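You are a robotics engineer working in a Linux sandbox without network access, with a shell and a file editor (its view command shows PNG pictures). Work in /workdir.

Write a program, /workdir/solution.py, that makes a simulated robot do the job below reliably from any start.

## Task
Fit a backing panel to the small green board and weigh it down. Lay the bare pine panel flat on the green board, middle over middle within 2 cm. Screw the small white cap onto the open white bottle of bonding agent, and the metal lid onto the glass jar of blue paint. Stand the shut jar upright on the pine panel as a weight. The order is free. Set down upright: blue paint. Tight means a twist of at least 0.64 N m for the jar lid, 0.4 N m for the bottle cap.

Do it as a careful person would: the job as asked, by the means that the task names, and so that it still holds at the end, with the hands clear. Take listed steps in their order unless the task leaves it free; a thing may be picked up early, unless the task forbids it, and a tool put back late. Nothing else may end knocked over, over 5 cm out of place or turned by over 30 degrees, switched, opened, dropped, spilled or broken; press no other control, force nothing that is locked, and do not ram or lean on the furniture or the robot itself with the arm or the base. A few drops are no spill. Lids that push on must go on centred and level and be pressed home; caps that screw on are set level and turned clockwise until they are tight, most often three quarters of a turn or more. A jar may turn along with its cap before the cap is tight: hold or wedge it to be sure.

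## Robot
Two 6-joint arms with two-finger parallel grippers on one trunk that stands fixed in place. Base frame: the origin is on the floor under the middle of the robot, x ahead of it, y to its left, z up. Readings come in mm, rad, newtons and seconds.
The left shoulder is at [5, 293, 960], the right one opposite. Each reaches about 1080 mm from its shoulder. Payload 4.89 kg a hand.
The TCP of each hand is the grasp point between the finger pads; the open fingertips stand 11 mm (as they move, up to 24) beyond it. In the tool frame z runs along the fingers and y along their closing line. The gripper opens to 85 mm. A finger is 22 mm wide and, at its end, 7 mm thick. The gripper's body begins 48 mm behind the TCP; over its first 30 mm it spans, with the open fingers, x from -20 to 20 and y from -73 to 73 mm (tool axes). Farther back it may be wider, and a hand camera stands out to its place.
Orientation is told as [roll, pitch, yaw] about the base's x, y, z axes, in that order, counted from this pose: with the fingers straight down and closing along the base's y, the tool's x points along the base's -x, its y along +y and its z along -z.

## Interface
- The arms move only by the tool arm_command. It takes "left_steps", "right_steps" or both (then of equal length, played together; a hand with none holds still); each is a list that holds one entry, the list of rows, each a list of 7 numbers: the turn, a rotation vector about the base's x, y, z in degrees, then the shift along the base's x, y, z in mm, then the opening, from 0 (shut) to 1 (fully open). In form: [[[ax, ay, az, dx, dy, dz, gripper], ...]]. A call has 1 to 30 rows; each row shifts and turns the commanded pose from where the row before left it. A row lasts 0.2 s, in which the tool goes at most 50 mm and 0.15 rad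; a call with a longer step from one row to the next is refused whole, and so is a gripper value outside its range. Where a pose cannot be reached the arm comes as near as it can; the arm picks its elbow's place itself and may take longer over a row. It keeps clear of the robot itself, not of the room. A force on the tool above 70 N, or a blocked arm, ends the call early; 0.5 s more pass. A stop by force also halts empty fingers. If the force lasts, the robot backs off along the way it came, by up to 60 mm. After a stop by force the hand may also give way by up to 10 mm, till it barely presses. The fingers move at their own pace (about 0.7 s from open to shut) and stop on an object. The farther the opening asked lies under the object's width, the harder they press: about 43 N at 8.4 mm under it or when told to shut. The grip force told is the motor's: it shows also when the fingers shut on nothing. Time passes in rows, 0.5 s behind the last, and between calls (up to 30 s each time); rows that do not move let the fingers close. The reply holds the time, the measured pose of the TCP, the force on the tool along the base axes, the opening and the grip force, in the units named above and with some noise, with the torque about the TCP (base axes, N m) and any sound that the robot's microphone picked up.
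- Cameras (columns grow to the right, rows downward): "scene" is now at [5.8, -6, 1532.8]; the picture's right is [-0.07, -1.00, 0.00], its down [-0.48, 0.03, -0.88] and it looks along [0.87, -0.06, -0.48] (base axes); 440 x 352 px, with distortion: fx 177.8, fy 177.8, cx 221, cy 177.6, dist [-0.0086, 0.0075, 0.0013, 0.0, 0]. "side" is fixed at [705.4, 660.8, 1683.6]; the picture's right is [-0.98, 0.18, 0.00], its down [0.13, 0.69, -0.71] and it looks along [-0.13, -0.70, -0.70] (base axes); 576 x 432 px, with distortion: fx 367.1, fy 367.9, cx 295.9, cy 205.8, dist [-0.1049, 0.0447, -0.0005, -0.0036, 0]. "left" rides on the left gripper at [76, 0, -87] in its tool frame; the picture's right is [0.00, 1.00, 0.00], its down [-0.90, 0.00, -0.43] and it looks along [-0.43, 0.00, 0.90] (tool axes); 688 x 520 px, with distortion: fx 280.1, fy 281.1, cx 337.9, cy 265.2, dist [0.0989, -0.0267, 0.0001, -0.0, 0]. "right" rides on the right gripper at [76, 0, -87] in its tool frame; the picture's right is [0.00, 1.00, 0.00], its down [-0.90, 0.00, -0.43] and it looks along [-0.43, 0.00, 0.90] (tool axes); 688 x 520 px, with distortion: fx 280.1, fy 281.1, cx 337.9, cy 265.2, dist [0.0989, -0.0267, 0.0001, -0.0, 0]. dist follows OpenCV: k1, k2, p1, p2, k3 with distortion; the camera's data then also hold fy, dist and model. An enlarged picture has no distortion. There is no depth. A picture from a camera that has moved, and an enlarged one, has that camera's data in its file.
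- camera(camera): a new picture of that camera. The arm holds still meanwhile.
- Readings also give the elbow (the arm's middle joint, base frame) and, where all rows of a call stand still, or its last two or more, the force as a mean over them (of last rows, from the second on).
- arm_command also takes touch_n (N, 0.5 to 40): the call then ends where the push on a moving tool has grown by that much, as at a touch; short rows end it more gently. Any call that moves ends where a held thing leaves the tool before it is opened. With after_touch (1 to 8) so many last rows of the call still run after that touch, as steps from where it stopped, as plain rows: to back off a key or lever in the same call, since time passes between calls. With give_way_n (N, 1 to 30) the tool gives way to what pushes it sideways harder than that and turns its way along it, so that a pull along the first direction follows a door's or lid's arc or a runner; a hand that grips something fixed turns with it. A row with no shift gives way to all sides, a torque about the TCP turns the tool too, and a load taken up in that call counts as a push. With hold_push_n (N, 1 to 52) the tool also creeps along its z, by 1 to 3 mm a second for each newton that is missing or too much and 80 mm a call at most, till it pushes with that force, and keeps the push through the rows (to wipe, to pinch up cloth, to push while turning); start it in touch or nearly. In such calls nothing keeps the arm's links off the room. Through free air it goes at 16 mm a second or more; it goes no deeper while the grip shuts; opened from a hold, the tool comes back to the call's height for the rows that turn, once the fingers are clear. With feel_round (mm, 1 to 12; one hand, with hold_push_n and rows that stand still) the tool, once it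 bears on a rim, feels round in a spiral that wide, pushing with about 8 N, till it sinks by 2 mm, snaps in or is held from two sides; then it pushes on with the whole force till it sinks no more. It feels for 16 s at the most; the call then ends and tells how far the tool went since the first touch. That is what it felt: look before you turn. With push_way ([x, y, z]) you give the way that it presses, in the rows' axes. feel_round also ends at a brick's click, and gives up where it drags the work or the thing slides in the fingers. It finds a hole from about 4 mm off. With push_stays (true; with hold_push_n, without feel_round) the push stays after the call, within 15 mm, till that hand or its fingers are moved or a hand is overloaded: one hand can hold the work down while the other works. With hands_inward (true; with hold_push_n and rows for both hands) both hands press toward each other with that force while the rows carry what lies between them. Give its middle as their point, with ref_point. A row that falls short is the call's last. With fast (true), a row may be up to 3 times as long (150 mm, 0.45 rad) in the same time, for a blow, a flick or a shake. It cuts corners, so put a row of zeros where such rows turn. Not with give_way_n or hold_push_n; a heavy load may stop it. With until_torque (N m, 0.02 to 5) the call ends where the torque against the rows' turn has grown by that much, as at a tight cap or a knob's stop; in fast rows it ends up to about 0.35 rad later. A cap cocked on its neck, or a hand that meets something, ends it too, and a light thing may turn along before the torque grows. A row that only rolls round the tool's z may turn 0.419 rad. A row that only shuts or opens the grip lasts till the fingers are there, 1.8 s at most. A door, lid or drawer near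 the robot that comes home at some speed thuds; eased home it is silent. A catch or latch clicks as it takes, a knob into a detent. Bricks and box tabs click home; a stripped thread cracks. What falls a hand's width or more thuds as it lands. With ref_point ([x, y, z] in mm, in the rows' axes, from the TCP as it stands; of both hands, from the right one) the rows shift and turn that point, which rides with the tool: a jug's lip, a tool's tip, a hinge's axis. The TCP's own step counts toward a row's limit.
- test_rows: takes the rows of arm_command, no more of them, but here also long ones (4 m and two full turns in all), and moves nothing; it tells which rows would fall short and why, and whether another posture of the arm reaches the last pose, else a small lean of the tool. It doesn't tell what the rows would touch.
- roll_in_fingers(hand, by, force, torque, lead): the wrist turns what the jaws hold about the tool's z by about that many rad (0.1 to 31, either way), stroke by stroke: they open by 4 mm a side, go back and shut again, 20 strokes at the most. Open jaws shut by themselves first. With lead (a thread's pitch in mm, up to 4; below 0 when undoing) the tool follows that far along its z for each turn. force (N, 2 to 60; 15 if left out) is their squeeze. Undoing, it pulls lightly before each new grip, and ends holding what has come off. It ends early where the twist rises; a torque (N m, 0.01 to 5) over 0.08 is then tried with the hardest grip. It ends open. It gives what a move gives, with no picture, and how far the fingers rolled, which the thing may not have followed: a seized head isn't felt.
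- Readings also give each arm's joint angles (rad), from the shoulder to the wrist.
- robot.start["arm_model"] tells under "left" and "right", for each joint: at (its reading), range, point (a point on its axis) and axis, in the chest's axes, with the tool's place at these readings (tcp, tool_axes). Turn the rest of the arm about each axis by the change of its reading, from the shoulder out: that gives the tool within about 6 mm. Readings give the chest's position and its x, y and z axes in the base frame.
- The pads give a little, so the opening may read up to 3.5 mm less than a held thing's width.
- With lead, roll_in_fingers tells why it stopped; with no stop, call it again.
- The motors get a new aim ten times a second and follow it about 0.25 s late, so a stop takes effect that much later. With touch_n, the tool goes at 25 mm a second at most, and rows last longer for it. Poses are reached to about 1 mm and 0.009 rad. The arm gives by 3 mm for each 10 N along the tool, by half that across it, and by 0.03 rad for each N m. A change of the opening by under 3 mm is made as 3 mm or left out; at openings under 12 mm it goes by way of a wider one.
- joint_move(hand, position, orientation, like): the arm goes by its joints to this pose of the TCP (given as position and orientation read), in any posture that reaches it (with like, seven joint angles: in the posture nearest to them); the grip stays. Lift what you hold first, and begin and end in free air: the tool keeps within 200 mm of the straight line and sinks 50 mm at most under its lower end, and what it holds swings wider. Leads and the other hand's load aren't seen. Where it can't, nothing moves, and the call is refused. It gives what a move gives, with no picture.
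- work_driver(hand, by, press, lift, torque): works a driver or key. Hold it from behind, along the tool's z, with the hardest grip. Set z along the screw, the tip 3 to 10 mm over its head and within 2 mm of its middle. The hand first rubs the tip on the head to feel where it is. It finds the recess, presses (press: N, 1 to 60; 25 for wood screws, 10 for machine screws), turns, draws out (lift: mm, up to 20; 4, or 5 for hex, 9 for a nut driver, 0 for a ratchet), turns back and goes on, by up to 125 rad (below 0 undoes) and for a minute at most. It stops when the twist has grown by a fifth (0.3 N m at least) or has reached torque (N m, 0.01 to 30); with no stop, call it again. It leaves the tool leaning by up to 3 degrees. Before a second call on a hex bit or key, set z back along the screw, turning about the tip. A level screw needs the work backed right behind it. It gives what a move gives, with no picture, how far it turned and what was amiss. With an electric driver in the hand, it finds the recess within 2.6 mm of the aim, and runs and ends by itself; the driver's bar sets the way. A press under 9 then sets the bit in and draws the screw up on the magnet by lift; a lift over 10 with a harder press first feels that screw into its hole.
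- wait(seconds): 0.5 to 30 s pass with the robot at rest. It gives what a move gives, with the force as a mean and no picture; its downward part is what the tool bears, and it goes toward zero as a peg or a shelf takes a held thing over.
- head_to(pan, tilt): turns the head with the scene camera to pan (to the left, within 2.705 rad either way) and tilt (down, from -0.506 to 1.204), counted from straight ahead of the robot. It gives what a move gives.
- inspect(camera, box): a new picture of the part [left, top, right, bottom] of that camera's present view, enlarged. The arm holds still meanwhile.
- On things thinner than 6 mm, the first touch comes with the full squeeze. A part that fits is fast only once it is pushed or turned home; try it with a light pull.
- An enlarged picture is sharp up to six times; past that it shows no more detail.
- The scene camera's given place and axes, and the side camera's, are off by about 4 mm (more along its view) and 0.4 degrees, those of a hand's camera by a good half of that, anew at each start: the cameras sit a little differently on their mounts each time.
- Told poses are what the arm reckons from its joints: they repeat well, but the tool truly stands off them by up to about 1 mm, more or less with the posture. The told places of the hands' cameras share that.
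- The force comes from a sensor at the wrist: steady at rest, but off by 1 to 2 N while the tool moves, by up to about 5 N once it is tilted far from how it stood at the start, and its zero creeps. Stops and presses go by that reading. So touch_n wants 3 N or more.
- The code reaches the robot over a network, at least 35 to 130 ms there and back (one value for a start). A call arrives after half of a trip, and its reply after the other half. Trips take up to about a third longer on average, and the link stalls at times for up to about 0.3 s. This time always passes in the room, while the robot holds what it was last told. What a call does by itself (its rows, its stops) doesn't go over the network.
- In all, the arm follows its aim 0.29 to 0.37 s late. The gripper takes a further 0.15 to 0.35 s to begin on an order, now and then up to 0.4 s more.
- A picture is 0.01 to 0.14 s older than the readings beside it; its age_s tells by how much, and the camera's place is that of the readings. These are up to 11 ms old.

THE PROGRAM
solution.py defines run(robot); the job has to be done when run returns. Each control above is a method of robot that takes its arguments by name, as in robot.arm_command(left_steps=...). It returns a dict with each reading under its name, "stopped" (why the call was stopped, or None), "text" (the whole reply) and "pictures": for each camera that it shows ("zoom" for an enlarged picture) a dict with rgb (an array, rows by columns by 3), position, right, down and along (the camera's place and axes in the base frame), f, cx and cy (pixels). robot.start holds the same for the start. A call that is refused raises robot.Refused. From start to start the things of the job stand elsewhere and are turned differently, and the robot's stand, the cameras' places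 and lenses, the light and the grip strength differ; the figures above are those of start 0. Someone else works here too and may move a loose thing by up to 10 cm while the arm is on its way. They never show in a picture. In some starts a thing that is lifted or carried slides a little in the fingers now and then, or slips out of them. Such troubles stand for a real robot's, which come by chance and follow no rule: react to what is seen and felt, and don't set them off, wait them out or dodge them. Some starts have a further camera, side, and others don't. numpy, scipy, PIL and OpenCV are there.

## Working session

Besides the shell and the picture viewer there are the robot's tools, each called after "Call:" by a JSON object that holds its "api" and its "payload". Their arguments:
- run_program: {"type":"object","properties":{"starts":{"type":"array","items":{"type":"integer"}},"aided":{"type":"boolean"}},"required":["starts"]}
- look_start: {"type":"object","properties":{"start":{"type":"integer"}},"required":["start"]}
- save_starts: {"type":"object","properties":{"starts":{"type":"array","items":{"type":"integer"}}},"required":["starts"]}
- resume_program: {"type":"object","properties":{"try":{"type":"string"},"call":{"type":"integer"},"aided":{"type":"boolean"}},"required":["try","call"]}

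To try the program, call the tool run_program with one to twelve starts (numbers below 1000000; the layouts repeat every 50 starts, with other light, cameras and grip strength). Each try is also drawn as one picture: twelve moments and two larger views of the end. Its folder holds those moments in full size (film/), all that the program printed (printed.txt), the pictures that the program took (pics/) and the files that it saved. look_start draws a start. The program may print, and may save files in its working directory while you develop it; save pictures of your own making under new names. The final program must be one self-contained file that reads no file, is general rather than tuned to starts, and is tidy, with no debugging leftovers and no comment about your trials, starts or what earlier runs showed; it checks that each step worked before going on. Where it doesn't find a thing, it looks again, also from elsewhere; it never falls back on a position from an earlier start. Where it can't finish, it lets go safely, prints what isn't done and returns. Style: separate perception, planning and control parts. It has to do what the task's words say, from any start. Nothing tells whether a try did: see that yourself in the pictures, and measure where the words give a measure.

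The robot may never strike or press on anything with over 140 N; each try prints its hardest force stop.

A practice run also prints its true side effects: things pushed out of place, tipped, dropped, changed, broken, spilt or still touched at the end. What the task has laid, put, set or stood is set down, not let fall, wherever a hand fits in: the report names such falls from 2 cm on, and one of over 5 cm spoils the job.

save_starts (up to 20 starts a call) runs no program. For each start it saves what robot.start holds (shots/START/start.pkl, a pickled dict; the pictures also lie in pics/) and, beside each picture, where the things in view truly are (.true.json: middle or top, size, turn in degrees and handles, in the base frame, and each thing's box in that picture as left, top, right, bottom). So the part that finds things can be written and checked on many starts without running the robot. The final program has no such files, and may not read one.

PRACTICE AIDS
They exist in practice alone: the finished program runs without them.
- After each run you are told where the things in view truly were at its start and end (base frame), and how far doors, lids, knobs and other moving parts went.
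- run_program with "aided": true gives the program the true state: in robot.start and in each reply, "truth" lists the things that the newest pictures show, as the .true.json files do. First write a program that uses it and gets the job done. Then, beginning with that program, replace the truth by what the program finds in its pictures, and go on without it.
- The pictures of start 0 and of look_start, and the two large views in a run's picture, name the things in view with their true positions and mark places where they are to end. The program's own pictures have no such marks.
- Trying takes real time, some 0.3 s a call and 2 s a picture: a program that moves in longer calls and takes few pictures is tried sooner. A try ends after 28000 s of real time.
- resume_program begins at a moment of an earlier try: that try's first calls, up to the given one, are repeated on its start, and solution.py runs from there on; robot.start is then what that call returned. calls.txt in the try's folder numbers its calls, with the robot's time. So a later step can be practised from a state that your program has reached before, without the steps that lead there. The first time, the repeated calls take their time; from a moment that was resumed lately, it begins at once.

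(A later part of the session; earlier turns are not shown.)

```bash
cd /workdir; cat src/00_head.py src/10_geometry.py src/15_things.py
```

```text
"""Lay the pine panel on the green board, shut the bottle and the paint jar, and stand the jar on the panel.

Parts: geometry and the robot's model, perception, planning, control, and the job itself.
Lengths are in mm, angles in rad, and everything is in the base frame unless it says otherwise.
"""
import heapq
import itertools
import math
from contextlib import suppress
from dataclasses import dataclass, replace
from functools import cache, cached_property

import cv2
import numpy as np
from scipy import ndimage, optimize
from scipy.spatial.transform import Rotation


# ======================================================================================================
# Geometry and the robot's model
# ======================================================================================================

HANDS = ("left", "right")
SIDE = {"left": 1, "right": -1}
OTHER = {"left": "right", "right": "left"}
UP = np.array([0.0, 0.0, 1.0])
FINGERS_DOWN = np.diag([-1.0, 1.0, -1.0])
OPEN = 85.0
rad = math.radians


class Trouble(Exception):
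    """A step did not work; the message says what was seen or felt."""


class NoWay(Trouble):
    """No clear motion was found for a step."""


def turn(vector):
    return Rotation.from_rotvec(vector).as_matrix()


def turn_vector(matrix):
    return Rotation.from_matrix(matrix).as_rotvec()


def heading(angle):
    return np.array([math.cos(angle), math.sin(angle), 0.0])


def wrap(angle, period=2 * math.pi):
    return (angle + period / 2) % period - period / 2


def norm(vector):
    return float(np.linalg.norm(vector))


@dataclass(frozen=True)
class Pose:
    """A place and three axes (the matrix's columns)."""
    at: np.ndarray
    axes: np.ndarray

    def __add__(self, shift):
        return Pose(self.at + shift, self.axes)

    def to_base(self, points):
        return self.at + np.asarray(points) @ self.axes.T

    def to_local(self, points):
        return (np.asarray(points) - self.at) @ self.axes

    def spun(self, angle, about=None):
        """This pose, turned about the vertical through a point (its own place if none is given)."""
        about = self.at if about is None else about
        spin = turn(UP * angle)
        return Pose(about + spin @ (self.at - about), spin @ self.axes)

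    def toward(self, other, share):
        swing = turn_vector(other.axes @ self.axes.T)
        return Pose(self.at + (other.at - self.at) * share, turn(swing * share) @ self.axes)

    def gap(self, other):
        """Distance and angle to another pose."""
        return norm(other.at - self.at), norm(turn_vector(other.axes @ self.axes.T))


def tool_pose(at, yaw=0.0, lean=0.0):
    """Fingers tipped from straight down by lean toward the heading yaw, with the camera behind them."""
    return Pose(np.asarray(at, float), turn(UP * yaw) @ turn([0, -lean, 0]) @ FINGERS_DOWN)


def finger_reach(opening):
    """How far the fingertips stand beyond the TCP at this opening."""
    return -33.0 + math.sqrt(57.5 ** 2 - (opening / 2 - 5.6) ** 2)


def hand_boxes(opening):
    """The hand as boxes (low corner, high corner) in the tool frame: fingers first, then palm and camera."""
    half, tip = opening / 2, finger_reach(opening)
    knuckle = 64 + opening / 9
    finger = [((-11, half, tip - 6), (11, half + 8, tip)),
              ((-11, half, tip - 38), (11, half + 14, tip - 6)),
              ((-19, half, tip - 55), (19, half + 33, tip - 38)),
              ((-19, half * 0.7, -68), (19, (half + 33 + knuckle) / 2, tip - 50)),
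              ((-19, 10, -95), (19, knuckle, -58))]
    mirrored = [((a[0], -b[1], a[2]), (b[0], -a[1], b[2])) for a, b in finger]
    body = [((-20, -40, -100), (20, 40, -48)), ((-59, -20, -121), (-28, 20, -84)), ((63, -14, -117), (96, 14, -83))]
    return np.array(finger + mirrored + body, float)


def box_corners(box):
    return np.array(list(itertools.product(*box.T)))


@cache
def hand_points(opening):
    """Points all over the hand, in the tool frame."""
    return np.concatenate([list(itertools.product(*(np.linspace(a, b, math.ceil((b - a) / 20) + 1) for a, b in box.T)))
                           for box in hand_boxes(opening)])


# The right arm; the left one is its mirror image.
ARM_BASE = np.array([60.0, -420.0, 960.0])
UPPER_ARM, FOREARM, WRIST_SIDE, WRIST_OUT, WRIST_TO_TCP = 425.0, 392.0, 134.0, 100.0, 242.0
JOINT_LOW = np.array([-2.967, -1.658, 0.035, -1.152, -2.967, -3.054])
JOINT_HIGH = np.array([2.967, 1.955, 2.862, 4.765, 2.967, 3.054])


def mirror(hand):
    return np.array([1.0, -SIDE[hand], 1.0])


def arm_chain(hand, angles):
    """The joints' places from the elbow to the wrist, and the tool's pose."""
    swing, shoulder, elbow, pitch, tilt, roll = angles
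    out, aside = heading(swing), heading(swing + math.pi / 2)
    bend = shoulder + elbow - pitch
    link = math.cos(bend) * out - math.sin(bend) * UP
    along = math.cos(tilt) * aside - math.sin(tilt) * (math.sin(bend) * out + math.cos(bend) * UP)
    across = math.sin(roll) * np.cross(link, along) - math.cos(roll) * link
    joints = ARM_BASE + np.cumsum([UPPER_ARM * (math.sin(shoulder) * out + math.cos(shoulder) * UP),
                                   FOREARM * (math.sin(shoulder + elbow) * out + math.cos(shoulder + elbow) * UP),
                                   WRIST_SIDE * aside, WRIST_OUT * link], 0)
    joints, along, across = joints * mirror(hand), along * mirror(hand), across * mirror(hand)
    return joints, Pose(joints[-1] + WRIST_TO_TCP * along, np.column_stack([across, np.cross(along, across), along]))


def arm_angles(hand, pose, spare=0.06):
    """Joint angles for a tool pose with the elbow up, or None where a joint would come near its end."""
    along, across = pose.axes[:, 2] * mirror(hand), pose.axes[:, 0] * mirror(hand)
    wrist = pose.at * mirror(hand) - WRIST_TO_TCP * along - ARM_BASE
    swing = math.atan2(wrist[1], wrist[0]) - math.asin(min(1.0, WRIST_SIDE / math.hypot(wrist[0], wrist[1])))
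    out, aside = heading(swing), heading(swing + math.pi / 2)
    tilt = math.acos(max(-1.0, min(1.0, along @ aside)))
    bend = math.atan2(-along @ out, -along[2])
    link = math.cos(bend) * out - math.sin(bend) * UP
    ahead, above = (wrist - WRIST_OUT * link) @ out, wrist[2] - WRIST_OUT * link[2]
    fold = (ahead ** 2 + above ** 2 - UPPER_ARM ** 2 - FOREARM ** 2) / (2 * UPPER_ARM * FOREARM)
    if abs(fold) > 0.98 or math.sin(tilt) < 0.3:
        return None
    elbow = math.acos(fold)
    shoulder = math.atan2(ahead, above) - math.atan2(FOREARM * math.sin(elbow), UPPER_ARM + FOREARM * fold)
    pitch = (shoulder + elbow - bend - JOINT_LOW[3]) % (2 * math.pi) + JOINT_LOW[3]
    angles = np.array([swing, shoulder, elbow, pitch, tilt, math.atan2(across @ np.cross(link, along), -across @ link)])
    return angles if (angles > JOINT_LOW + spare).all() and (angles < JOINT_HIGH - spare).all() else None


def arm_balls(hand, angles):
    """Middles and radii of balls that enclose the forearm and the wrist."""
    (elbow, first, second, third), tool = arm_chain(hand, angles)
    middles = [*np.linspace(elbow, first, 6), (first + second) / 2, second, third,
               *tool.to_base([[0, 0, -190], [0, 0, -150], [0, 0, -115]])]
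    return np.array(middles), np.array([62.0] * 9 + [55, 42, 42])


@dataclass(frozen=True)
class Arm:
    """An arm with its tool at a pose, as something that is in the way."""
    hand: str
    tool: Pose
    opening: float

    def distance(self, points):
        boxes = hand_boxes(self.opening)
        local = self.tool.to_local(points)[..., None, :]
        beyond = np.maximum(boxes[:, 0] - local, local - boxes[:, 1])
        gaps = (np.linalg.norm(np.maximum(beyond, 0), axis=-1) + np.minimum(beyond.max(-1), 0)).min(-1)
        angles = arm_angles(self.hand, self.tool, spare=0.0)
        if angles is None:
            return gaps
        middles, radii = arm_balls(self.hand, angles)
        return np.minimum(gaps, (np.linalg.norm(points[..., None, :] - middles, axis=-1) - radii).min(-1))


# ======================================================================================================
# The things of the job
# ======================================================================================================

@dataclass(frozen=True)
class Round:
    """A round thing. Heights count from its foot."""
    name: str
    steps: tuple    # (radius, top height) of stacked cylinders that enclose it
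    rims: tuple     # (radius, height) of circles that show whole from above
    bands: tuple    # (radius, height) of circles that show on the near side only
    flanks: tuple   # (radius, low, high) of straight walls
    pinch: tuple    # (width, lowest height) of the part at its top by which it is carried
    yaws = (0.0,)

    @property
    def radius(self):
        return self.steps[0][0]

    @property
    def height(self):
        return self.steps[-1][1]

    def distance(self, points):
        out, up = np.hypot(points[..., 0], points[..., 1]), points[..., 2]
        return np.min([box_distance(out - radius, np.maximum(up - top, -up)) for radius, top in self.steps], 0)

    def beside(self, points):
        """Distance from the outline, as seen from above."""
        return np.hypot(points[..., 0], points[..., 1]) - self.radius

    def skin(self):
        lows = [0.0] + [top for _, top in self.steps]
        return np.concatenate([circle(radius, z, 16)[0] for (radius, top), low in zip(self.steps, lows)
                               for z in (low, top)])

    def edges(self, eye):
        """Points and tangents of the edges that an eye sees."""
        parts = [circle(radius, z, 40) for radius, z in self.rims if eye[2] > z + 30]
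        far = math.hypot(eye[0], eye[1])
        for radius, z in self.bands:
            points, tangents = circle(radius, z, 40)
            sight = eye - points
            near = (sight[:, :2] * points[:, :2]).sum(1) > 0.12 * radius * np.linalg.norm(sight, axis=1)
            parts.append((points[near], tangents[near]))
        for (radius, low, high), way in itertools.product(self.flanks, (1, -1)):
            if far > 1.3 * radius:
                foot = radius * heading(math.atan2(eye[1], eye[0]) + way * math.acos(radius / far))
                parts.append(segment(foot + UP * low, foot + UP * high, int((high - low) / 5) + 2))
        return tuple(np.concatenate(part) for part in zip(*parts))


@dataclass(frozen=True)
class Board:
    name: str
    length: float = 160.0
    width: float = 89.0
    height: float = 19.0
    yaws = tuple(np.radians(np.arange(-90, 90, 10)))

    @property
    def radius(self):
        return math.hypot(self.length, self.width) / 2

    def distance(self, points):
        return box_distance(self.beside(points), np.abs(points[..., 2] - self.height / 2) - self.height / 2)

    def beside(self, points):
        return box_distance(np.abs(points[..., 0]) - self.length / 2, np.abs(points[..., 1]) - self.width / 2)

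    def skin(self):
        top = self.edges(UP * 1e3)[0][::2]
        return np.concatenate([top, top * [1, 1, 0]])

    def edges(self, eye):
        corners = np.array([[1, 1, 2], [-1, 1, 2], [-1, -1, 2], [1, -1, 2]]) * [self.length, self.width, self.height] / 2
        sides = list(zip(corners, np.roll(corners, 1, 0)))
        sides += [(a * [1, 1, 0], b * [1, 1, 0]) for a, b in sides if np.cross(b - a, eye - a)[2] > 30 * norm(b - a)]
        parts = [segment(a, b, int(norm(b - a) / 7)) for a, b in sides]
        return tuple(np.concatenate(part) for part in zip(*parts))


def box_distance(a, b):
    """Signed distance from a corner's inside, given how far a point lies beyond each of its two faces."""
    return np.hypot(np.maximum(a, 0), np.maximum(b, 0)) + np.minimum(np.maximum(a, b), 0)


def circle(radius, z, count):
    angles = np.arange(count) * 2 * math.pi / count
    cos, sin, flat = np.cos(angles), np.sin(angles), np.zeros(count)
    return np.column_stack([radius * cos, radius * sin, flat + z]), np.column_stack([-sin, cos, flat])


def segment(a, b, count):
    shares = (np.arange(count)[:, None] + 0.5) / count
    return a + (b - a) * shares, np.tile((b - a) / norm(b - a), (count, 1))


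PANEL = Board("pine panel")
BOARD = Board("green board")
CAP = Round("bottle cap", steps=((15, 16),), rims=((14.5, 16),), bands=((15, 0.5),), flanks=((15, 1, 14),),
            pinch=(30, 3))
LID = Round("jar lid", steps=((37, 15),), rims=((35.5, 15),), bands=((37, 0.5),), flanks=(), pinch=(74, 3))
BOTTLE = Round("bottle", steps=((29.5, 100), (24, 108), (15, 117), (12.2, 133)), rims=((10.6, 133),),
               bands=((29.5, 20), (29.5, 26), (29.5, 76), (29.5, 82)), flanks=((29.5, 5, 92), (12.2, 119, 132)),
               pinch=(24.4, 119))
JAR = Round("paint jar", steps=((41, 74), (38, 88), (34.3, 103)), rims=((38.5, 67), (37.3, 86.5)), bands=((38.5, 4),),
            flanks=((38.5, 6, 65),), pinch=(68.6, 87))
SHUT_BOTTLE = replace(BOTTLE, steps=BOTTLE.steps[:3] + ((15, 138),), rims=((14.5, 138),), flanks=BOTTLE.flanks[:1],
                      pinch=(30, 122))
SHUT_JAR = replace(JAR, steps=JAR.steps[:2] + ((37, 106.5),), rims=((35.5, 106.5),), pinch=(74, 89))


@dataclass(frozen=True)
class Thing:
    """A shape that stands with the middle of its foot at a place."""
    shape: object
    at: np.ndarray
    yaw: float = 0.0

    @property
    def pose(self):
        return Pose(self.at, turn(UP * self.yaw))

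    def distance(self, points):
        return self.shape.distance(self.pose.to_local(points))

    @property
    def top(self):
        return self.at[2] + self.shape.height

    def beside(self, points):
        return self.shape.beside(self.pose.to_local(points))

    def skin(self):
        return self.pose.to_base(self.shape.skin())

    def edges(self, eye):
        pose = self.pose
        points, tangents = self.shape.edges(pose.to_local(eye))
        return pose.to_base(points), tangents @ pose.axes.T
```

```bash
cd /workdir; cat src/20_view.py src/21_calib.py
```

```text
# ======================================================================================================
# Perception: pictures and their geometry
# ======================================================================================================

TOOL_FROM_CAMERA = Pose(np.array([0.0, 30.7, 111.5]), np.array([[0, 1, 0], [-0.903, 0, -0.43], [-0.43, 0, 0.903]]))


class Lens:
    """What is measured about one hand's camera: the error of its mount (shift, turn) and its tint on grey."""

    def __init__(self):
        self.error = np.zeros(6)
        self.tint = np.zeros(2)


def peak_offset(before, peak, after):
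    """Where a parabola through three evenly spaced values peaks, in steps from the middle one."""
    return np.clip(0.5 * (after - before) / np.maximum(2 * peak - before - after, 1e-9), -1, 1)


def blur(image, sigma):
    return cv2.GaussianBlur(image, (0, 0), sigma)


def ramp(value, zero, one):
    return np.clip((value - zero) / (one - zero), 0, 1)


class View:
    """One picture of a hand's camera."""

    def __init__(self, picture, opening, lens):
        self.rgb = np.asarray(picture["rgb"], np.float32)
        self.opening, self.lens = opening, lens
        axes = np.column_stack([picture["right"], picture["down"], picture["along"]])
        self.told = Pose(np.asarray(picture["position"], float), turn(turn_vector(axes)))
        self.tool = Pose(self.told.to_base(TOOL_FROM_CAMERA.at), self.told.axes @ TOOL_FROM_CAMERA.axes)
        self.focal = np.array([picture["f"], picture.get("fy", picture["f"])])
        self.centre = np.array([picture["cx"], picture["cy"]])
        self.dist = np.asarray(picture.get("dist", np.zeros(5)), float)
        self.clear = np.ones(self.rgb.shape[:2], np.float32)
        for box in hand_boxes(opening)[:11]:
            corners = np.maximum(box_corners(box + [[-2], [2]]), [-np.inf, -np.inf, -75])
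            outline = cv2.convexHull(self.project(self.tool.to_base(corners)).astype(np.int32))
            cv2.fillConvexPoly(self.clear, outline, 0.0)

    @property
    def camera(self):
        return Pose(self.told.to_base(self.lens.error[:3]), self.told.axes @ turn(self.lens.error[3:]))

    def project(self, points):
        local = self.camera.to_local(points)
        flat = np.clip(local[..., :2] / np.maximum(local[..., 2:], 1e-3), -1.4, 1.4)
        x, y = flat[..., 0], flat[..., 1]
        k1, k2, p1, p2, k3 = self.dist
        r2 = x * x + y * y
        gain = 1 + r2 * (k1 + r2 * (k2 + r2 * k3))
        bent = np.stack([x * gain + 2 * p1 * x * y + p2 * (r2 + 2 * x * x),
                         y * gain + p1 * (r2 + 2 * y * y) + 2 * p2 * x * y], -1)
        return bent * self.focal + self.centre

    def on_level(self, sights, level):
        """Where lines of sight, given in the camera's axes, meet a level plane."""
        camera = self.camera
        rays = sights @ camera.axes.T
        return camera.at + rays * ((level - camera.at[2]) / rays[..., 2:])

    @staticmethod
    def sample(image, pixels):
        """Values of a picture-sized array at pixels of any shape; zero outside of the picture."""
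        flat = pixels.reshape(-1, 2).astype(np.float32)
        padded = np.pad(flat, ((0, 256 - len(flat) % 256), (0, 0))).reshape(-1, 256, 2)
        values = cv2.remap(image, padded, None, cv2.INTER_LINEAR)
        return values.reshape(-1, *image.shape[2:])[:len(flat)].reshape(pixels.shape[:-1] + image.shape[2:])

    def sees(self, pixels):
        return self.sample(self.clear, pixels) > 0.99

    @cached_property
    def light(self):
        return np.log(self.rgb.mean(2) + 8)

    @cached_property
    def hue(self):
        """Red and blue against green, as logarithms."""
        channels = np.log(blur(self.rgb, 1.0) + 8)
        return channels[..., ::2] - channels[..., 1:2]

    @cached_property
    def edge_ways(self):
        """Which way the picture's edges run: cosine and sine of twice their normal's angle, faded where weak."""
        colours = np.log(blur(self.rgb, 0.7) + 8)
        dx, dy = (cv2.Sobel(colours, -1, *order, scale=0.125) for order in ((1, 0), (0, 1)))
        xx, yy, xy = (blur((a * b).mean(2), 1.0) for a, b in ((dx, dx), (dy, dy), (dx, dy)))
        return np.dstack([xx - yy, 2 * xy]) / (xx + yy + 0.025 ** 2)[..., None]

    def runs_along(self, pixels, normals):
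        """Near 1 where the picture has an edge with this normal, near 0 on random or empty ground."""
        twice = np.stack([normals[..., 0] ** 2 - normals[..., 1] ** 2, 2 * normals[..., 0] * normals[..., 1]], -1)
        return (self.sample(self.edge_ways, pixels) * twice).sum(-1)

    def across(self, points, tangents):
        """Pixels of points on edges, and the unit directions across these edges in the picture."""
        pixels = self.project(points)
        along = self.project(points + 0.5 * tangents) - pixels
        along /= np.linalg.norm(along, axis=-1, keepdims=True) + 1e-9
        return pixels, np.stack([-along[..., 1], along[..., 0]], -1)

    def nearest_edges(self, points, tangents, reach):
        """For points on a model's edges: the strongest edge within reach (pixels), its normal and contrast."""
        pixels, normals = self.across(points, tangents)
        steps = np.arange(-reach - 1, reach + 1.01, 0.5)
        lines = pixels[:, None] + normals[:, None] * steps[:, None]
        sideways = normals[:, None, ::-1] * [1, -1]
        profile = sum(self.sample(self.rgb, lines + k * sideways) for k in (-1, 0, 1)) / 3
        slope = np.linalg.norm(profile[:, 2:] - profile[:, :-2], axis=2)
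        best = 1 + (slope * (1 - 0.5 * (steps[1:-1] / (reach + 1)) ** 2))[:, 1:-1].argmax(1)
        before, peak, after = (slope[np.arange(len(best)), best + k] for k in (-1, 0, 1))
        offset = steps[1 + best] + 0.5 * peak_offset(before, peak, after)
        contrast = peak / (profile.mean((1, 2)) + 10) * (peak >= np.maximum(before, after))
        return pixels + normals * offset[:, None], normals, contrast


class Grid:
    """Square cells over the part of the counter that the arms can reach."""
    LOW, HIGH = np.array([480.0, -640.0]), np.array([1100.0, 640.0])

    def __init__(self, cell):
        self.cell = cell
        xs, ys = (np.arange(a, b, cell) for a, b in zip(self.LOW, self.HIGH))
        self.xy = np.stack(np.meshgrid(xs, ys, indexing="ij"), -1)
        self.shape = self.xy.shape[:2]

    def points(self, level):
        return np.dstack([self.xy, np.full(self.shape, level)])

    def index(self, xy):
        cells = np.rint((np.asarray(xy)[..., :2] - self.LOW) / self.cell).astype(int)
        return tuple(np.moveaxis(np.clip(cells, 0, np.array(self.shape) - 1), -1, 0))


# ======================================================================================================
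# Perception: the counter's grain gives its height, the cameras' errors and the places where it is bare
# ======================================================================================================

GRAIN_GRID = Grid(1.5)
WORKTOP_HEIGHT = 910.0


def grain(view, level):
    """The fine pattern of the picture, laid out on a level plane, and where the view shows that plane."""
    pixels = view.project(GRAIN_GRID.points(level))
    grey = view.sample(view.light, pixels)
    seen = cv2.erode(view.sees(pixels).astype(np.uint8), np.ones((7, 7))) > 0
    return np.clip(blur(grey, 0.8) - blur(grey, 2.5), -0.04, 0.04) * seen, seen


def grain_matches(views, level):
    """Lines of sight to the same patches of counter: (first view, second view, sights in each)."""
    half, search = 18, 12
    laid = [grain(view, level) for view in views]
    rows, columns = GRAIN_GRID.shape
    matches = []
    for a, b in itertools.combinations(range(len(views)), 2):
        shared = cv2.erode((laid[a][1] & laid[b][1]).astype(np.uint8), np.ones((2 * half, 2 * half)))
        wide = np.pad(laid[b][0], search)
        pairs = []
        for i, j in itertools.product(range(half, rows - half, 30), range(half, columns - half, 30)):
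            if not shared[i, j]:
                continue
            fit = cv2.matchTemplate(wide[i - half:i + half + 2 * search, j - half:j + half + 2 * search],
                                    laid[a][0][i - half:i + half, j - half:j + half], cv2.TM_CCOEFF_NORMED)
            di, dj = np.unravel_index(fit.argmax(), fit.shape)
            if fit[di, dj] > 0.45 and 0 < di < 2 * search and 0 < dj < 2 * search:
                shift = np.array([di + peak_offset(*fit[di - 1:di + 2, dj]), dj + peak_offset(*fit[di, dj - 1:dj + 2])])
                here = GRAIN_GRID.xy[i, j]
                pairs.append([[*here, level], [*(here + (shift - search) * GRAIN_GRID.cell), level]])
        if len(pairs) >= 4:
            pairs = np.array(pairs)
            matches.append((views[a], views[b],
                            views[a].camera.to_local(pairs[:, 0]), views[b].camera.to_local(pairs[:, 1])))
    return matches


def pad_edges(view):
    """Points and tangents of the finger pads' edges that stand dark against the scene."""
    tip = finger_reach(view.opening)
    points, tangents = [], []
    for y in (view.opening / 2, -view.opening / 2):
        points += [(x, y, tip) for x in np.linspace(-8, 7, 8)] + [(-11, y, tip - z) for z in np.linspace(4, 33, 12)]
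        tangents += [(1, 0, 0)] * 8 + [(0, 0, 1)] * 12
    return view.tool.to_base(points), np.array(tangents) @ view.tool.axes.T


def calibrate(views, lenses):
    """Set the lenses so that all views agree on the counter and on their own fingers; return the counter's level."""
    matches = grain_matches(views, WORKTOP_HEIGHT)
    if sum(len(match[2]) for match in matches) < 60:
        raise Trouble("the cameras' pictures do not agree on the counter")
    pads = [pad_edges(view) for view in views]

    def errors(values):
        for lens, own in zip(lenses, values[1:].reshape(-1, 6)):
            lens.error = own / [1, 1, 1, 500, 500, 500]
        level = WORKTOP_HEIGHT + values[0]
        on_counter = [(a.on_level(sight_a, level) - b.on_level(sight_b, level))[:, :2].ravel() / 1.5
                      for a, b, sight_a, sight_b in matches]
        on_pads = [((view.project(points) - found) * normals).sum(1) * (contrast > 0.15) / 0.3
                   for view, (points, _), (found, normals, contrast) in zip(views, pads, marks)]
        return np.concatenate(on_counter + on_pads + [values[1:] / 2])

    values = np.zeros(1 + 6 * len(lenses))
    for reach in (14, 5, 2.5):
        marks = [view.nearest_edges(*pad, reach) for view, pad in zip(views, pads)]
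        values = optimize.least_squares(errors, values, loss="soft_l1").x
        errors(values)
    level = WORKTOP_HEIGHT + values[0]
    for lens in lenses:
        hues = [view.sample(view.hue, view.project(view.on_level(sights, level)))
                for a, b, *both in matches for view, sights in zip((a, b), both) if view.lens is lens]
        lens.tint = np.median(np.concatenate(hues), 0)
    return level
```

```bash
cd /workdir; cat src/22_find.py src/23_room.py
```

```text
# ======================================================================================================
# Perception: finding things, first roughly by their colour, then exactly by their edges
# ======================================================================================================

SEARCH_GRID = Grid(3.0)
SURE = 0.44


def likeness(view, hue, spread):
    return np.exp(-0.5 * (((view.hue - view.lens.tint - hue) / spread) ** 2).sum(2)).astype(np.float32)


def whiteness(view):
    around = cv2.medianBlur(cv2.resize((view.light * 40).astype(np.uint8), None, fx=0.125, fy=0.125), 21)
    brighter = view.light - cv2.resize(around, view.light.shape[::-1]) / np.float32(40)
    return ramp(brighter, 0.05, 0.4) * likeness(view, (-0.015, 0.03), 0.08)


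def smoothness(view):
    detail = blur(np.abs(blur(view.light, 0.7) - blur(view.light, 2.0)), 1.5)
    return ramp(detail / np.median(detail[view.clear > 0]), 0.8, 0.35) * likeness(view, (0, -0.04), 0.08)


def bottle_colours(view):
    label = np.maximum(likeness(view, (-0.04, 0.06), 0.03), likeness(view, (-0.17, 0.06), 0.05))
    return 0.7 * label + 0.3 * whiteness(view)


# For each thing: what tells it from its surroundings, and the heights at which to look for that.
CUES = {
    PANEL.name: (lambda view: likeness(view, (0.15, -0.30), 0.08), (19,)),
    BOARD.name: (lambda view: likeness(view, (-0.13, -0.21), 0.06), (19,)),
    JAR.name: (lambda view: likeness(view, (-0.32, 0.17), 0.12), (5, 35, 65)),
    BOTTLE.name: (bottle_colours, (5, 50, 95)),
    CAP.name: (whiteness, (16,)),
    LID.name: (smoothness, (15,)),
}


def rough_places(shape, views, foot, near):
    """The places where the shape's cue best fills its outline and not its surroundings: (score, thing)."""
    cue, heights = CUES[shape.name]
    total, seen = np.zeros((2, *SEARCH_GRID.shape), np.float32)
    for view in views:
        values = cue(view)
        for height in heights:
            pixels = view.project(SEARCH_GRID.points(foot + height))
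            sees = view.sees(pixels)
            total += view.sample(values, pixels) * sees
            seen += sees
    mean, seen = total / np.maximum(seen, 1), np.minimum(seen, 1)
    span = np.arange(-int(shape.radius / 3) - 5, int(shape.radius / 3) + 6) * SEARCH_GRID.cell
    around = np.stack(np.meshgrid(span, span, 0.0, indexing="ij"), -1)[:, :, 0]

    def average(stencil):
        kernel = (stencil / stencil.sum()).astype(np.float32)
        return cv2.filter2D(mean, -1, kernel) / np.maximum(cv2.filter2D(seen, -1, kernel), 0.6)

    distances = [Thing(shape, np.zeros(3), yaw).beside(around) for yaw in shape.yaws]
    scores = np.array([average(gap < -2) - average((gap > 2) & (gap < 14)) for gap in distances])
    best = scores.max(0)
    if near is not None:
        best[np.linalg.norm(SEARCH_GRID.xy - near[:2], axis=2) > 150] = 0
    peaks = np.argwhere((best == ndimage.maximum_filter(best, 9)) & (best > 0.12))
    return [(best[i, j], Thing(shape, np.append(SEARCH_GRID.xy[i, j], foot), shape.yaws[scores[:, i, j].argmax()]))
            for i, j in peaks]


class Sight:
    """Some views, and the solids that may hide things in them."""

    def __init__(self, views, solids=()):
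        self.views, self.solids = list(views), list(solids)

    def edges(self, thing):
        """For each view, the thing's edge points that it shows: (view, points, tangents)."""
        for view in self.views:
            eye = view.camera.at
            points, tangents = thing.edges(eye)
            seen = view.sees(view.project(points))
            way = points + (eye - points) * np.linspace(0.02, 0.6, 20)[:, None, None]
            for solid in self.solids:
                seen &= solid.distance(way).min(0) > -2
            if seen.sum() >= 8:
                yield view, points[seen], tangents[seen]

    def snap(self, thing, span):
        """Slide the thing on its level, by span at the most, to where its edges best meet those of the pictures."""
        steps = np.linspace(-span, span, 25)
        shifts = np.stack(np.meshgrid(steps, steps, 0.0), -1).reshape(-1, 3)
        best = (0.0, thing)
        for twist in np.radians([-4, -2, 0, 2, 4]) if isinstance(thing.shape, Board) else [0.0]:
            trial = replace(thing, yaw=thing.yaw + twist)
            score = np.zeros(len(shifts))
            for view, points, tangents in self.edges(trial):
                normals = view.across(points, tangents)[1]
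                score += view.runs_along(view.project(points + shifts[:, None]), normals).sum(1)
            if score.max() > best[0]:
                best = (score.max(), replace(trial, at=trial.at + shifts[score.argmax()]))
        return best[1]

    def fit(self, thing, height_doubt):
        """Least-squares fit of the thing's place and turn to the nearest edges in the pictures."""
        def moved(step):
            return Thing(thing.shape, thing.at + step[:3], thing.yaw + step[3] / 80 * isinstance(thing.shape, Board))

        def errors(step):
            pose = moved(step).pose
            across = [((view.project(pose.to_base(points)) - found) * normals).sum(1) * ramp(contrast, 0.05, 0.2) / 0.5
                      for view, points, found, normals, contrast in marks]
            return np.concatenate(across + [step / [5, 5, height_doubt, 5]])

        step = np.zeros(4)
        for reach in (3.5, 2.0):
            marks = [(view, moved(step).pose.to_local(points), *view.nearest_edges(points, tangents, reach))
                     for view, points, tangents in self.edges(moved(step))]
            step = optimize.least_squares(errors, step, loss="soft_l1").x
        return moved(step)

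    def support(self, thing):
        """How well the pictures show the thing's edges where it is held to be: about 0 by chance, 1 at best."""
        shown = [view.runs_along(*view.across(points, tangents)) for view, points, tangents in self.edges(thing)]
        wanted = 0.5 * len(thing.edges(self.views[0].camera.at)[0])
        return sum(map(np.sum, shown)) / max(sum(map(len, shown)), wanted)

    def track(self, thing, span=12.0, rises=(0.0,)):
        """The thing as it shows near its expected place, and its support."""
        snapped = max((self.snap(replace(thing, at=thing.at + UP * rise), span) for rise in rises), key=self.support)
        fitted = self.fit(snapped, 0.1 if len(rises) == 1 else 3.0)
        return fitted, self.support(fitted)

    def search(self, shape, feet, near=None, rises=(0.0,)):
        """The shape where it shows best, standing at one of these heights, or None where nothing is like it."""
        rough = [place for foot in feet for place in rough_places(shape, self.views, foot, near)]
        rough.sort(key=lambda place: -place[0])
        tracked = [(*self.track(thing, rises=rises), colour) for colour, thing in rough[:4] if colour > 0.5 * rough[0][0]]
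        found = [(support + 0.5 * colour, thing) for thing, support, colour in tracked if support > SURE]
        return max(found, key=lambda each: each[0])[1] if found else None


# ======================================================================================================
# Perception: the counter's front edge and whatever else stands on the counter
# ======================================================================================================

ROOM_GRID = Grid(5.0)


def covered_counter(views, level, things):
    """For each view a map of the counter: -1 where it shows bare, 1 where something unknown covers it, else 0."""
    laid = [grain(view, level) for view in views]
    for view, (_, seen) in zip(views, laid):
        hidden = np.zeros(GRAIN_GRID.shape, np.uint8)
        for thing in things:
            shadow = view.on_level(view.camera.to_local(thing.skin()), level)
            cells = (shadow[:, 1::-1] - GRAIN_GRID.LOW[::-1]) / GRAIN_GRID.cell
            cv2.fillConvexPoly(hidden, cv2.convexHull(cells.astype(np.int32)), 1)
        seen &= cv2.dilate(hidden, np.ones((15, 15))) == 0
    power = [blur(fine * fine, 5) + 0.003 ** 2 for fine, _ in laid]
    agreement = np.full((len(views), *GRAIN_GRID.shape), -np.inf, np.float32)
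    for a, b in itertools.combinations(range(len(views)), 2):
        alike = blur(laid[a][0] * laid[b][0], 5) / np.sqrt(power[a] * power[b])
        alike[~(laid[a][1] & laid[b][1])] = -np.inf
        agreement[[a, b]] = np.maximum(agreement[[a, b]], alike)
    bare = [cv2.morphologyEx((own > 0.5).astype(np.uint8), cv2.MORPH_OPEN, np.ones((15, 15))) > 0 for own in agreement]
    return np.where(bare, -1, np.isfinite(agreement)).astype(np.int8)


def front_edge(cover):
    """The x at which the bare counter begins."""
    share = (cover < 0).any(0)[:, 200:-200].mean(1)
    return GRAIN_GRID.xy[np.argmax(share > 0.4), 0, 0]


def clutter_heights(views, cover, level, edge):
    """How high each cell may be filled: space counts as empty once bare counter is seen through it."""
    heights = np.zeros(ROOM_GRID.shape)
    filled = ROOM_GRID.xy[..., 0] > edge + 25
    for height in np.arange(5, 200, 10):
        points = ROOM_GRID.points(level + height)
        votes = np.array([own[GRAIN_GRID.index(view.on_level(view.camera.to_local(points), level))]
                          for view, own in zip(views, cover)])
        filled &= (votes >= 0).all(0) & ((votes > 0).sum(0) >= 2)
        heights[filled] = height + 5
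    return ndimage.grey_closing(ndimage.grey_opening(heights, size=(4, 4)), size=(5, 5))
```

```bash
cd /workdir; cat src/30_scene.py src/31_steps.py
```

```text
# ======================================================================================================
# Planning: the scene and clear motions through it
# ======================================================================================================

CABINET_FRONT, CABINET_UNDERSIDE = 780.0, 1390.0
ROOMY = 25.0
HOME = {hand: tool_pose([400, 430 * SIDE[hand], 1230]) for hand in HANDS}


@dataclass(frozen=True)
class Scene:
    """The counter, the clutter on it (heights, and distances to it), the things by name and the arms by hand."""
    level: float
    edge: float
    clutter: np.ndarray
    to_clutter: np.ndarray
    things: dict
    arms: dict

    def __getitem__(self, shape):
        if shape.name not in self.things:
            raise NoWay(f"the {shape.name} is not to be seen")
        return self.things[shape.name]

    def with_thing(self, thing):
        return replace(self, things={**self.things, thing.shape.name: thing})

    def without(self, *shapes):
        names = [shape.name for shape in shapes]
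        return replace(self, things={name: thing for name, thing in self.things.items() if name not in names})

    def with_arm(self, arm):
        return replace(self, arms={**self.arms, arm.hand: arm})

    def solids(self):
        """The things, and a block for whatever holds the panel up."""
        solids = list(self.things.values())
        panel = self.things.get(PANEL.name)
        if panel and panel.at[2] > self.level + 25:
            stand = Board("stand", 80.0, 80.0, panel.at[2] - self.level)
            solids.append(Thing(stand, np.append(panel.at[:2], self.level)))
        return solids

    def clutter_gaps(self, points):
        layer = np.clip((points[..., 2] - self.level) // 10, 0, self.to_clutter.shape[2] - 1).astype(int)
        return self.to_clutter[(*ROOM_GRID.index(points), layer)]

    def room_for(self, thing):
        """The least gap between a thing and all else on the counter."""
        skin = thing.skin()
        others = [solid.distance(skin) for solid in self.without(thing.shape).solids()]
        within = [thing.distance(solid.skin()).min() for solid in self.without(thing.shape).solids()]
        return min([np.min(others + [self.clutter_gaps(skin)]), *within])

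    def arm_gap(self, hand, pose, opening):
        """The least room around an arm with its tool at this pose, ROOMY at the most; below 0 if it can't be there.

        The clutter's bulk is overrated, so it only ever makes a pose tight."""
        angles = arm_angles(hand, pose)
        if angles is None:
            return -99.0
        middles, radii = arm_balls(hand, angles)
        points = np.concatenate([pose.to_base(hand_points(opening)), middles])
        radii = np.concatenate([np.zeros(len(points) - len(radii)), radii])
        if (box_distance(self.edge - points[:, 0], points[:, 2] - self.level) < radii + 1).any():
            return -99.0
        others = self.solids() + [arm for arm in self.arms.values() if arm.hand != hand and arm.tool.gap(pose)[0] < 500]
        gaps = [solid.distance(points) for solid in others]
        gaps.append(box_distance(CABINET_FRONT - points[:, 0], CABINET_UNDERSIDE - points[:, 2]))
        gaps.append(np.maximum(self.clutter_gaps(points), radii) + 5)
        return min(ROOMY, np.min(gaps - radii))

    def path_gap(self, hand, poses, opening):
        if not arm_follows(hand, poses):
            return -99.0
        return min(self.arm_gap(hand, pose, opening) for pose in poses)

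    def relief(self):
        """How high a carried thing has to pass over each cell."""
        ground = ROOM_GRID.points(self.level)
        heights = ndimage.grey_dilation(self.clutter, size=(5, 5))
        for solid in self.solids():
            heights = np.maximum(heights, (solid.top - self.level) * (solid.beside(ground) < 9))
        return heights


def clutter_distances(heights):
    filled = heights[..., None] > np.arange(0, 300, 10)
    filled[-1, 0, 0] = True
    return ndimage.distance_transform_edt(~filled, sampling=(ROOM_GRID.cell, ROOM_GRID.cell, 10))


def arm_follows(hand, poses):
    """Whether the arm reaches all of these poses without a joint having to swing round."""
    angles = [arm_angles(hand, pose) for pose in poses]
    return all(each is not None for each in angles) and np.abs(np.diff(angles, axis=0)).max(initial=0) < 1.0


def line(start, goal, step=30.0, swing=0.12):
    """Poses along the straight way, from the start to the goal."""
    distance, angle = start.gap(goal)
    count = max(1, math.ceil(distance / step), math.ceil(angle / swing))
    return [start.toward(goal, k / count) for k in range(count + 1)]


def joint_line(hand, start, goal):
    """Poses along which all joints turn evenly from the start to the goal."""
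    first, last = arm_angles(hand, start, spare=0.0), arm_angles(hand, goal, spare=0.0)
    if first is None or last is None:
        return line(start, goal)
    for count in itertools.count(max(1, math.ceil(np.abs(last - first).max() / 0.13)), 2):
        poses = [arm_chain(hand, angles)[1] for angles in np.linspace(first, last, count + 1)]
        if all(distance < 42 and angle < 0.135 for distance, angle in map(Pose.gap, poses, poses[1:])):
            return poses


def plan_transit(scene, hand, start, goal, opening):
    """A way through free air: direct if that is roomy, else rising first and coming down last."""
    wanted = min(20.0, scene.arm_gap(hand, start, opening), scene.arm_gap(hand, goal, opening)) - 1
    best_gap, best = -math.inf, None
    for height in (0, 170, 220, 280):
        high_start, high_goal = (pose + UP * max(0.0, scene.level + height - pose.at[2]) for pose in (start, goal))
        poses = line(start, high_start)[:-1] + joint_line(hand, high_start, high_goal) + line(high_goal, goal)[1:]
        gap = min(scene.arm_gap(hand, pose, opening) for pose in poses[1:])
        if gap >= max(wanted, 2.0):
            return poses
        if gap > best_gap:
            best_gap, best = gap, poses
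    if best_gap < min(wanted, 3.0):
        raise NoWay(f"no clear way for the {hand} hand")
    return best


def needed_lift(relief, level, body, places):
    """How far a body (points, as it stands) has to be lifted to pass at each of some places (shifts from there)."""
    body = body[body[:, 2] < level + relief.max()]
    under = relief[ROOM_GRID.index(body[:, :2] + places[..., None, :2])]
    return np.where(under > 0, level + under - body[:, 2], 0).max(-1, initial=0)


def plan_route(scene, body, start, goal, radius):
    """Shifts that take a body from start to goal, low and round other things, and over them only where it must."""
    grid = Grid(10.0)
    relief = scene.relief()
    lifts = np.array([needed_lift(relief, scene.level, body, row - start[:2]) for row in grid.xy])
    cost = 1 + np.minimum(lifts, 1) * 6 + lifts / 3
    cost += 0.5 * blur(cost, 1.2)
    cost[grid.xy[..., 0] < min(scene.edge + radius + 10, start[0] - 10, goal[0] - 10)] = 1e4
    way = grid.xy[tuple(np.array(cheapest_way(cost, grid.index(start), grid.index(goal))).T)]
    way = ndimage.gaussian_filter1d(np.vstack([start[:2], way[1:-1], goal[:2]]), 1.2, axis=0, mode="nearest")
    places = np.vstack([start[:2], way[1:-1], goal[:2]]) - start[:2]
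    heights = np.maximum(needed_lift(relief, scene.level, body, places), 0)
    heights[-1] = max(heights[-1], goal[2] - start[2])
    return np.column_stack([places, eased(heights + 12)])


def eased(heights):
    """Heights along a way, raised so that each rise comes early and none is steep."""
    heights = ndimage.maximum_filter1d(heights, 3)
    steps = np.arange(len(heights))
    return (heights - 15 * np.abs(steps[:, None] - steps)).max(1)


def cheapest_way(cost, start, goal):
    start, goal = tuple(map(int, start)), tuple(map(int, goal))
    before, queue = {}, [(0.0, start, None)]
    while goal not in before:
        total, cell, previous = heapq.heappop(queue)
        if cell not in before:
            before[cell] = previous
            for di, dj in itertools.product((-1, 0, 1), repeat=2):
                i, j = cell[0] + di, cell[1] + dj
                if 0 <= i < cost.shape[0] and 0 <= j < cost.shape[1] and (i, j) not in before:
                    heapq.heappush(queue, (total + cost[i, j] * math.hypot(di, dj), (i, j), cell))
    way = [goal]
    while way[-1] != start:
        way.append(before[way[-1]])
    return way[::-1]


# ======================================================================================================
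# Planning: grips, places and carries for the steps of the job
# ======================================================================================================

HOLDER, TURNER = "right", "left"
TIGHT_GAP = 4.0
VARIETY = np.random.default_rng(0)


@dataclass(frozen=True)
class Grip:
    """A hand's pose on a thing, the width it shuts on, and the shift from there to where it waits and looks."""
    hand: str
    pose: Pose
    width: float
    back: np.ndarray

    @property
    def opening(self):
        return min(OPEN, self.width + 28)

    def __add__(self, shift):
        return replace(self, pose=self.pose + shift)

    def gap(self, scene):
        return scene.path_gap(self.hand, [self.pose + self.back * share for share in (0, 0.3, 0.6, 1)], self.opening)


def top_grip(hand, thing, yaw, lean, camera_ahead):
    """A grip on the cap, lid or neck of a thing, with the pads' lowest corner just above its shoulder."""
    width, low = thing.shape.pinch
    pose = tool_pose(thing.at + UP * (low + 9 * math.cos(lean) + 11 * math.sin(lean)), yaw, lean)
    axes = pose.axes * ([-1, -1, 1] if camera_ahead else 1)
    return Grip(hand, Pose(pose.at - axes[:, 2] * (finger_reach(width) - 9), axes), width, -70 * axes[:, 2])


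def side_grip(thing, yaw):
    """A low grip on a container's body from the front; the camera hangs down beyond the counter's edge."""
    pose = tool_pose(thing.at + UP * 44 - heading(yaw) * 3, yaw, rad(78))
    return Grip(HOLDER, pose, 2 * thing.shape.radius, -80 * heading(yaw))


def best_first(rated):
    """The choices of (gap, cost, choice) that have room, best first; chance settles near ties, so retries differ."""
    merits = [(gap - cost + VARIETY.uniform(0, 1.5), choice) for gap, cost, choice in rated if gap >= TIGHT_GAP]
    return [choice for _, choice in sorted(merits, key=lambda each: -each[0])]


def top_grips(scene, thing, hands, leans, shift=None):
    """The grips on a thing's top that have room where it stands and, given a shift, where it goes."""
    scene, rated = scene.without(thing.shape), []
    for hand, lean, yaw, camera_ahead in itertools.product(hands, leans, range(-180, 180, 15), (False, True)):
        grip = top_grip(hand, thing, rad(yaw), rad(lean), camera_ahead)
        ends = [grip] if shift is None else [grip, grip + shift]
        if (lean or not camera_ahead) and arm_follows(hand, line(grip.pose, ends[-1].pose, 150)):
            angles = arm_angles(hand, grip.pose)
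            strain = 0.5 * abs(angles[5]) + 2 * abs(angles[4] - math.pi / 2) + 8 * max(0.0, 0.8 - angles[2])
            rated.append((min(end.gap(scene) for end in ends), lean / 15 + 5 * camera_ahead + strain, grip))
    return best_first(rated)


def plan_pick(scene, closure):
    """A level grip for the hand that screws a cap or lid on."""
    for grip in top_grips(scene, closure, [TURNER], [0]):
        return grip
    raise NoWay(f"no room to pick up the {closure.shape.name}")


def carry_route(scene, grip, thing, goal):
    """Shifts of the hand that carry a thing from where it stands to just above a goal, or None."""
    scene = scene.without(thing.shape)
    body = np.concatenate([thing.skin(), grip.pose.to_base(hand_points(grip.width))])
    shifts = plan_route(scene, body, thing.at, goal, thing.shape.radius)
    return shifts if scene.path_gap(grip.hand, [grip.pose + shift for shift in shifts[::3]], grip.width) > 2 else None


def plan_carry(scene, thing, goal):
    """A grip with which a thing can be carried to a goal, as low as may be."""
    best = None
    for grip in top_grips(scene, thing, HANDS, [0, 15, 30, 45], goal - thing.at)[:8]:
        shifts = carry_route(scene, grip, thing, goal)
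        if shifts is not None:
            excess = shifts[:, 2].max() - max(0.0, goal[2] - thing.at[2])
            if excess < 35:
                return grip
            if best is None or excess < best[0] - 10:
                best = (excess, grip)
    if best is None:
        raise NoWay(f"no way to carry the {thing.shape.name}")
    return best[1]


def turner_pose(place, roll):
    """The turning hand, fingers down at a place, with its last joint at this angle."""
    angles = arm_angles(TURNER, tool_pose(place), spare=-1.0)
    if angles is None:
        raise NoWay("the turning hand does not reach the container")
    return tool_pose(place, roll - angles[5])


def plan_hold(scene, container, closure):
    """The holding grip that leaves most room for itself and for the hand that turns: (gap, grip)."""
    scene = scene.without(container.shape)
    seated = container.at + UP * (container.shape.height - 9 + finger_reach(closure.pinch[0]))
    rated = []
    for yaw in (0, 10, 20, 30) if container.at[0] < scene.edge + 80 else ():
        grip = side_grip(container, rad(yaw))
        gap = grip.gap(scene)
        if gap >= TIGHT_GAP and arm_angles(TURNER, tool_pose(seated + UP * 50), spare=-1.0) is not None:
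            sweep = [turner_pose(seated, roll) for roll in np.linspace(-2.8, 2.8, 9)]
            gap = min(gap, scene.without(closure).path_gap(TURNER, sweep, min(OPEN, closure.pinch[0] + 12)))
            rated.append((gap, abs(yaw - 12) / 5, (gap, grip)))
    for choice in best_first(rated):
        return choice
    raise NoWay(f"no room to hold the {container.shape.name}")


def plan_work_place(scene, container, closure):
    """Where near the front edge a container can be held and shut, and the grip that takes it there (or None)."""
    places = [np.array([scene.edge + 72, y, scene.level]) for y in np.arange(-240, 241, 15.0)]
    rated = []
    for place in [container.at] + places:
        there, stays = replace(container, at=place), place is container.at
        room = min(scene.room_for(there), 50)
        if room > (0 if stays else 12):
            with suppress(NoWay):
                gap, hold = plan_hold(scene, there, closure)
                cost = norm(place - container.at) / 100 - room / 5 - 6 * stays
                rated.append((gap, cost, (there, hold, stays)))
    for there, hold, stays in best_first(rated)[:5]:
        with suppress(NoWay):
            plan_pick(scene.with_thing(there).with_arm(Arm(HOLDER, hold.pose, hold.width)), scene[closure])
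            return there.at, None if stays else plan_carry(scene, container, there.at)
    raise NoWay(f"no place to shut the {container.shape.name}")


def plan_parking(scene, thing, wanted):
    """A roomy place for a thing that is in the way, such that the wanted step can be planned: (place, grip)."""
    places = [np.array([x, y, scene.level]) for x in np.arange(scene.edge + 90, 900, 30) for y in np.arange(-240, 241, 30)]
    rated = [(min(scene.room_for(replace(thing, at=place)), 90), norm(place - thing.at) / 20, place) for place in places]
    tried = [thing.at]
    for place in best_first(rated):
        if min(norm(place - other) for other in tried) > 70 and len(tried) < 7:
            tried.append(place)
            with suppress(NoWay):
                wanted(scene.with_thing(replace(thing, at=place)))
                return place, plan_carry(scene, thing, place)
    raise NoWay(f"no place to put the {thing.shape.name} aside")


def pinch_pose(hand, panel, lean, gap):
    """The panel is wider than the jaws, so each hand bears on a long side with the tips of its open fingers."""
    outward = wrap(panel.yaw, math.pi) + SIDE[hand] * math.pi / 2
    pose = tool_pose(panel.at + UP * 12 + heading(outward) * (PANEL.width / 2 + gap), outward + math.pi, lean)
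    return pose + pose.axes @ [11, 0, -finger_reach(OPEN)]


def laid_on(board):
    return Thing(PANEL, board.at + UP * BOARD.height, wrap(board.yaw, math.pi))


def panel_route(scene, leans, panel, goal):
    """The panel's places on its way to 60 mm above the goal, low over what lies between."""
    start_yaw = wrap(panel.yaw, math.pi)
    shares = np.linspace(0, 1, max(2, math.ceil(norm(goal.at - panel.at) / 15) + 1))
    way = [Thing(PANEL, np.append(panel.at[:2] + (goal.at - panel.at)[:2] * share, scene.level),
                 start_yaw + (goal.yaw - start_yaw) * share) for share in shares]
    lowered = Thing(PANEL, panel.at - UP * PANEL.height, panel.yaw)
    relief = (scene.with_thing(lowered) if panel.at[2] > scene.level + 25 else scene.without(PANEL)).relief()
    lifts = []
    for place in way:
        hands = [pinch_pose(hand, place, leans[hand], 0).to_base(hand_points(OPEN)) for hand in HANDS]
        lifts.append(needed_lift(relief, scene.level, np.concatenate([place.skin(), *hands]), np.zeros(2)) + 15)
    lifts[0] = max(lifts[0], panel.at[2] - scene.level + 15)
    lifts[-1] = max(lifts[-1], goal.at[2] - scene.level + 60)
    return [replace(place, at=place.at + UP * lift) for place, lift in zip(way, eased(np.array(lifts)))]


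def plan_pinch(scene):
    """How far each hand leans outward so that both have room at the panel, on the way and at the board."""
    panel, goal = scene[PANEL], laid_on(scene[BOARD])
    around = replace(scene.without(PANEL, BOARD), arms={})
    leans = {}
    for hand in HANDS:
        rated = []
        for lean in (12, 20, 28, 36):
            ends = [pinch_pose(hand, place, rad(lean), 8) + UP * rise
                    for place, rises in ((panel, (0, 40, 80, 120)), (goal, (120, 60, 0))) for rise in rises]
            rated.append((around.path_gap(hand, ends, OPEN), abs(lean - 24) / 2, rad(lean)))
        leans[hand] = next(iter(best_first(rated)), None)
    if None in leans.values():
        raise NoWay("no room to take the panel between the hands")
    return leans
```

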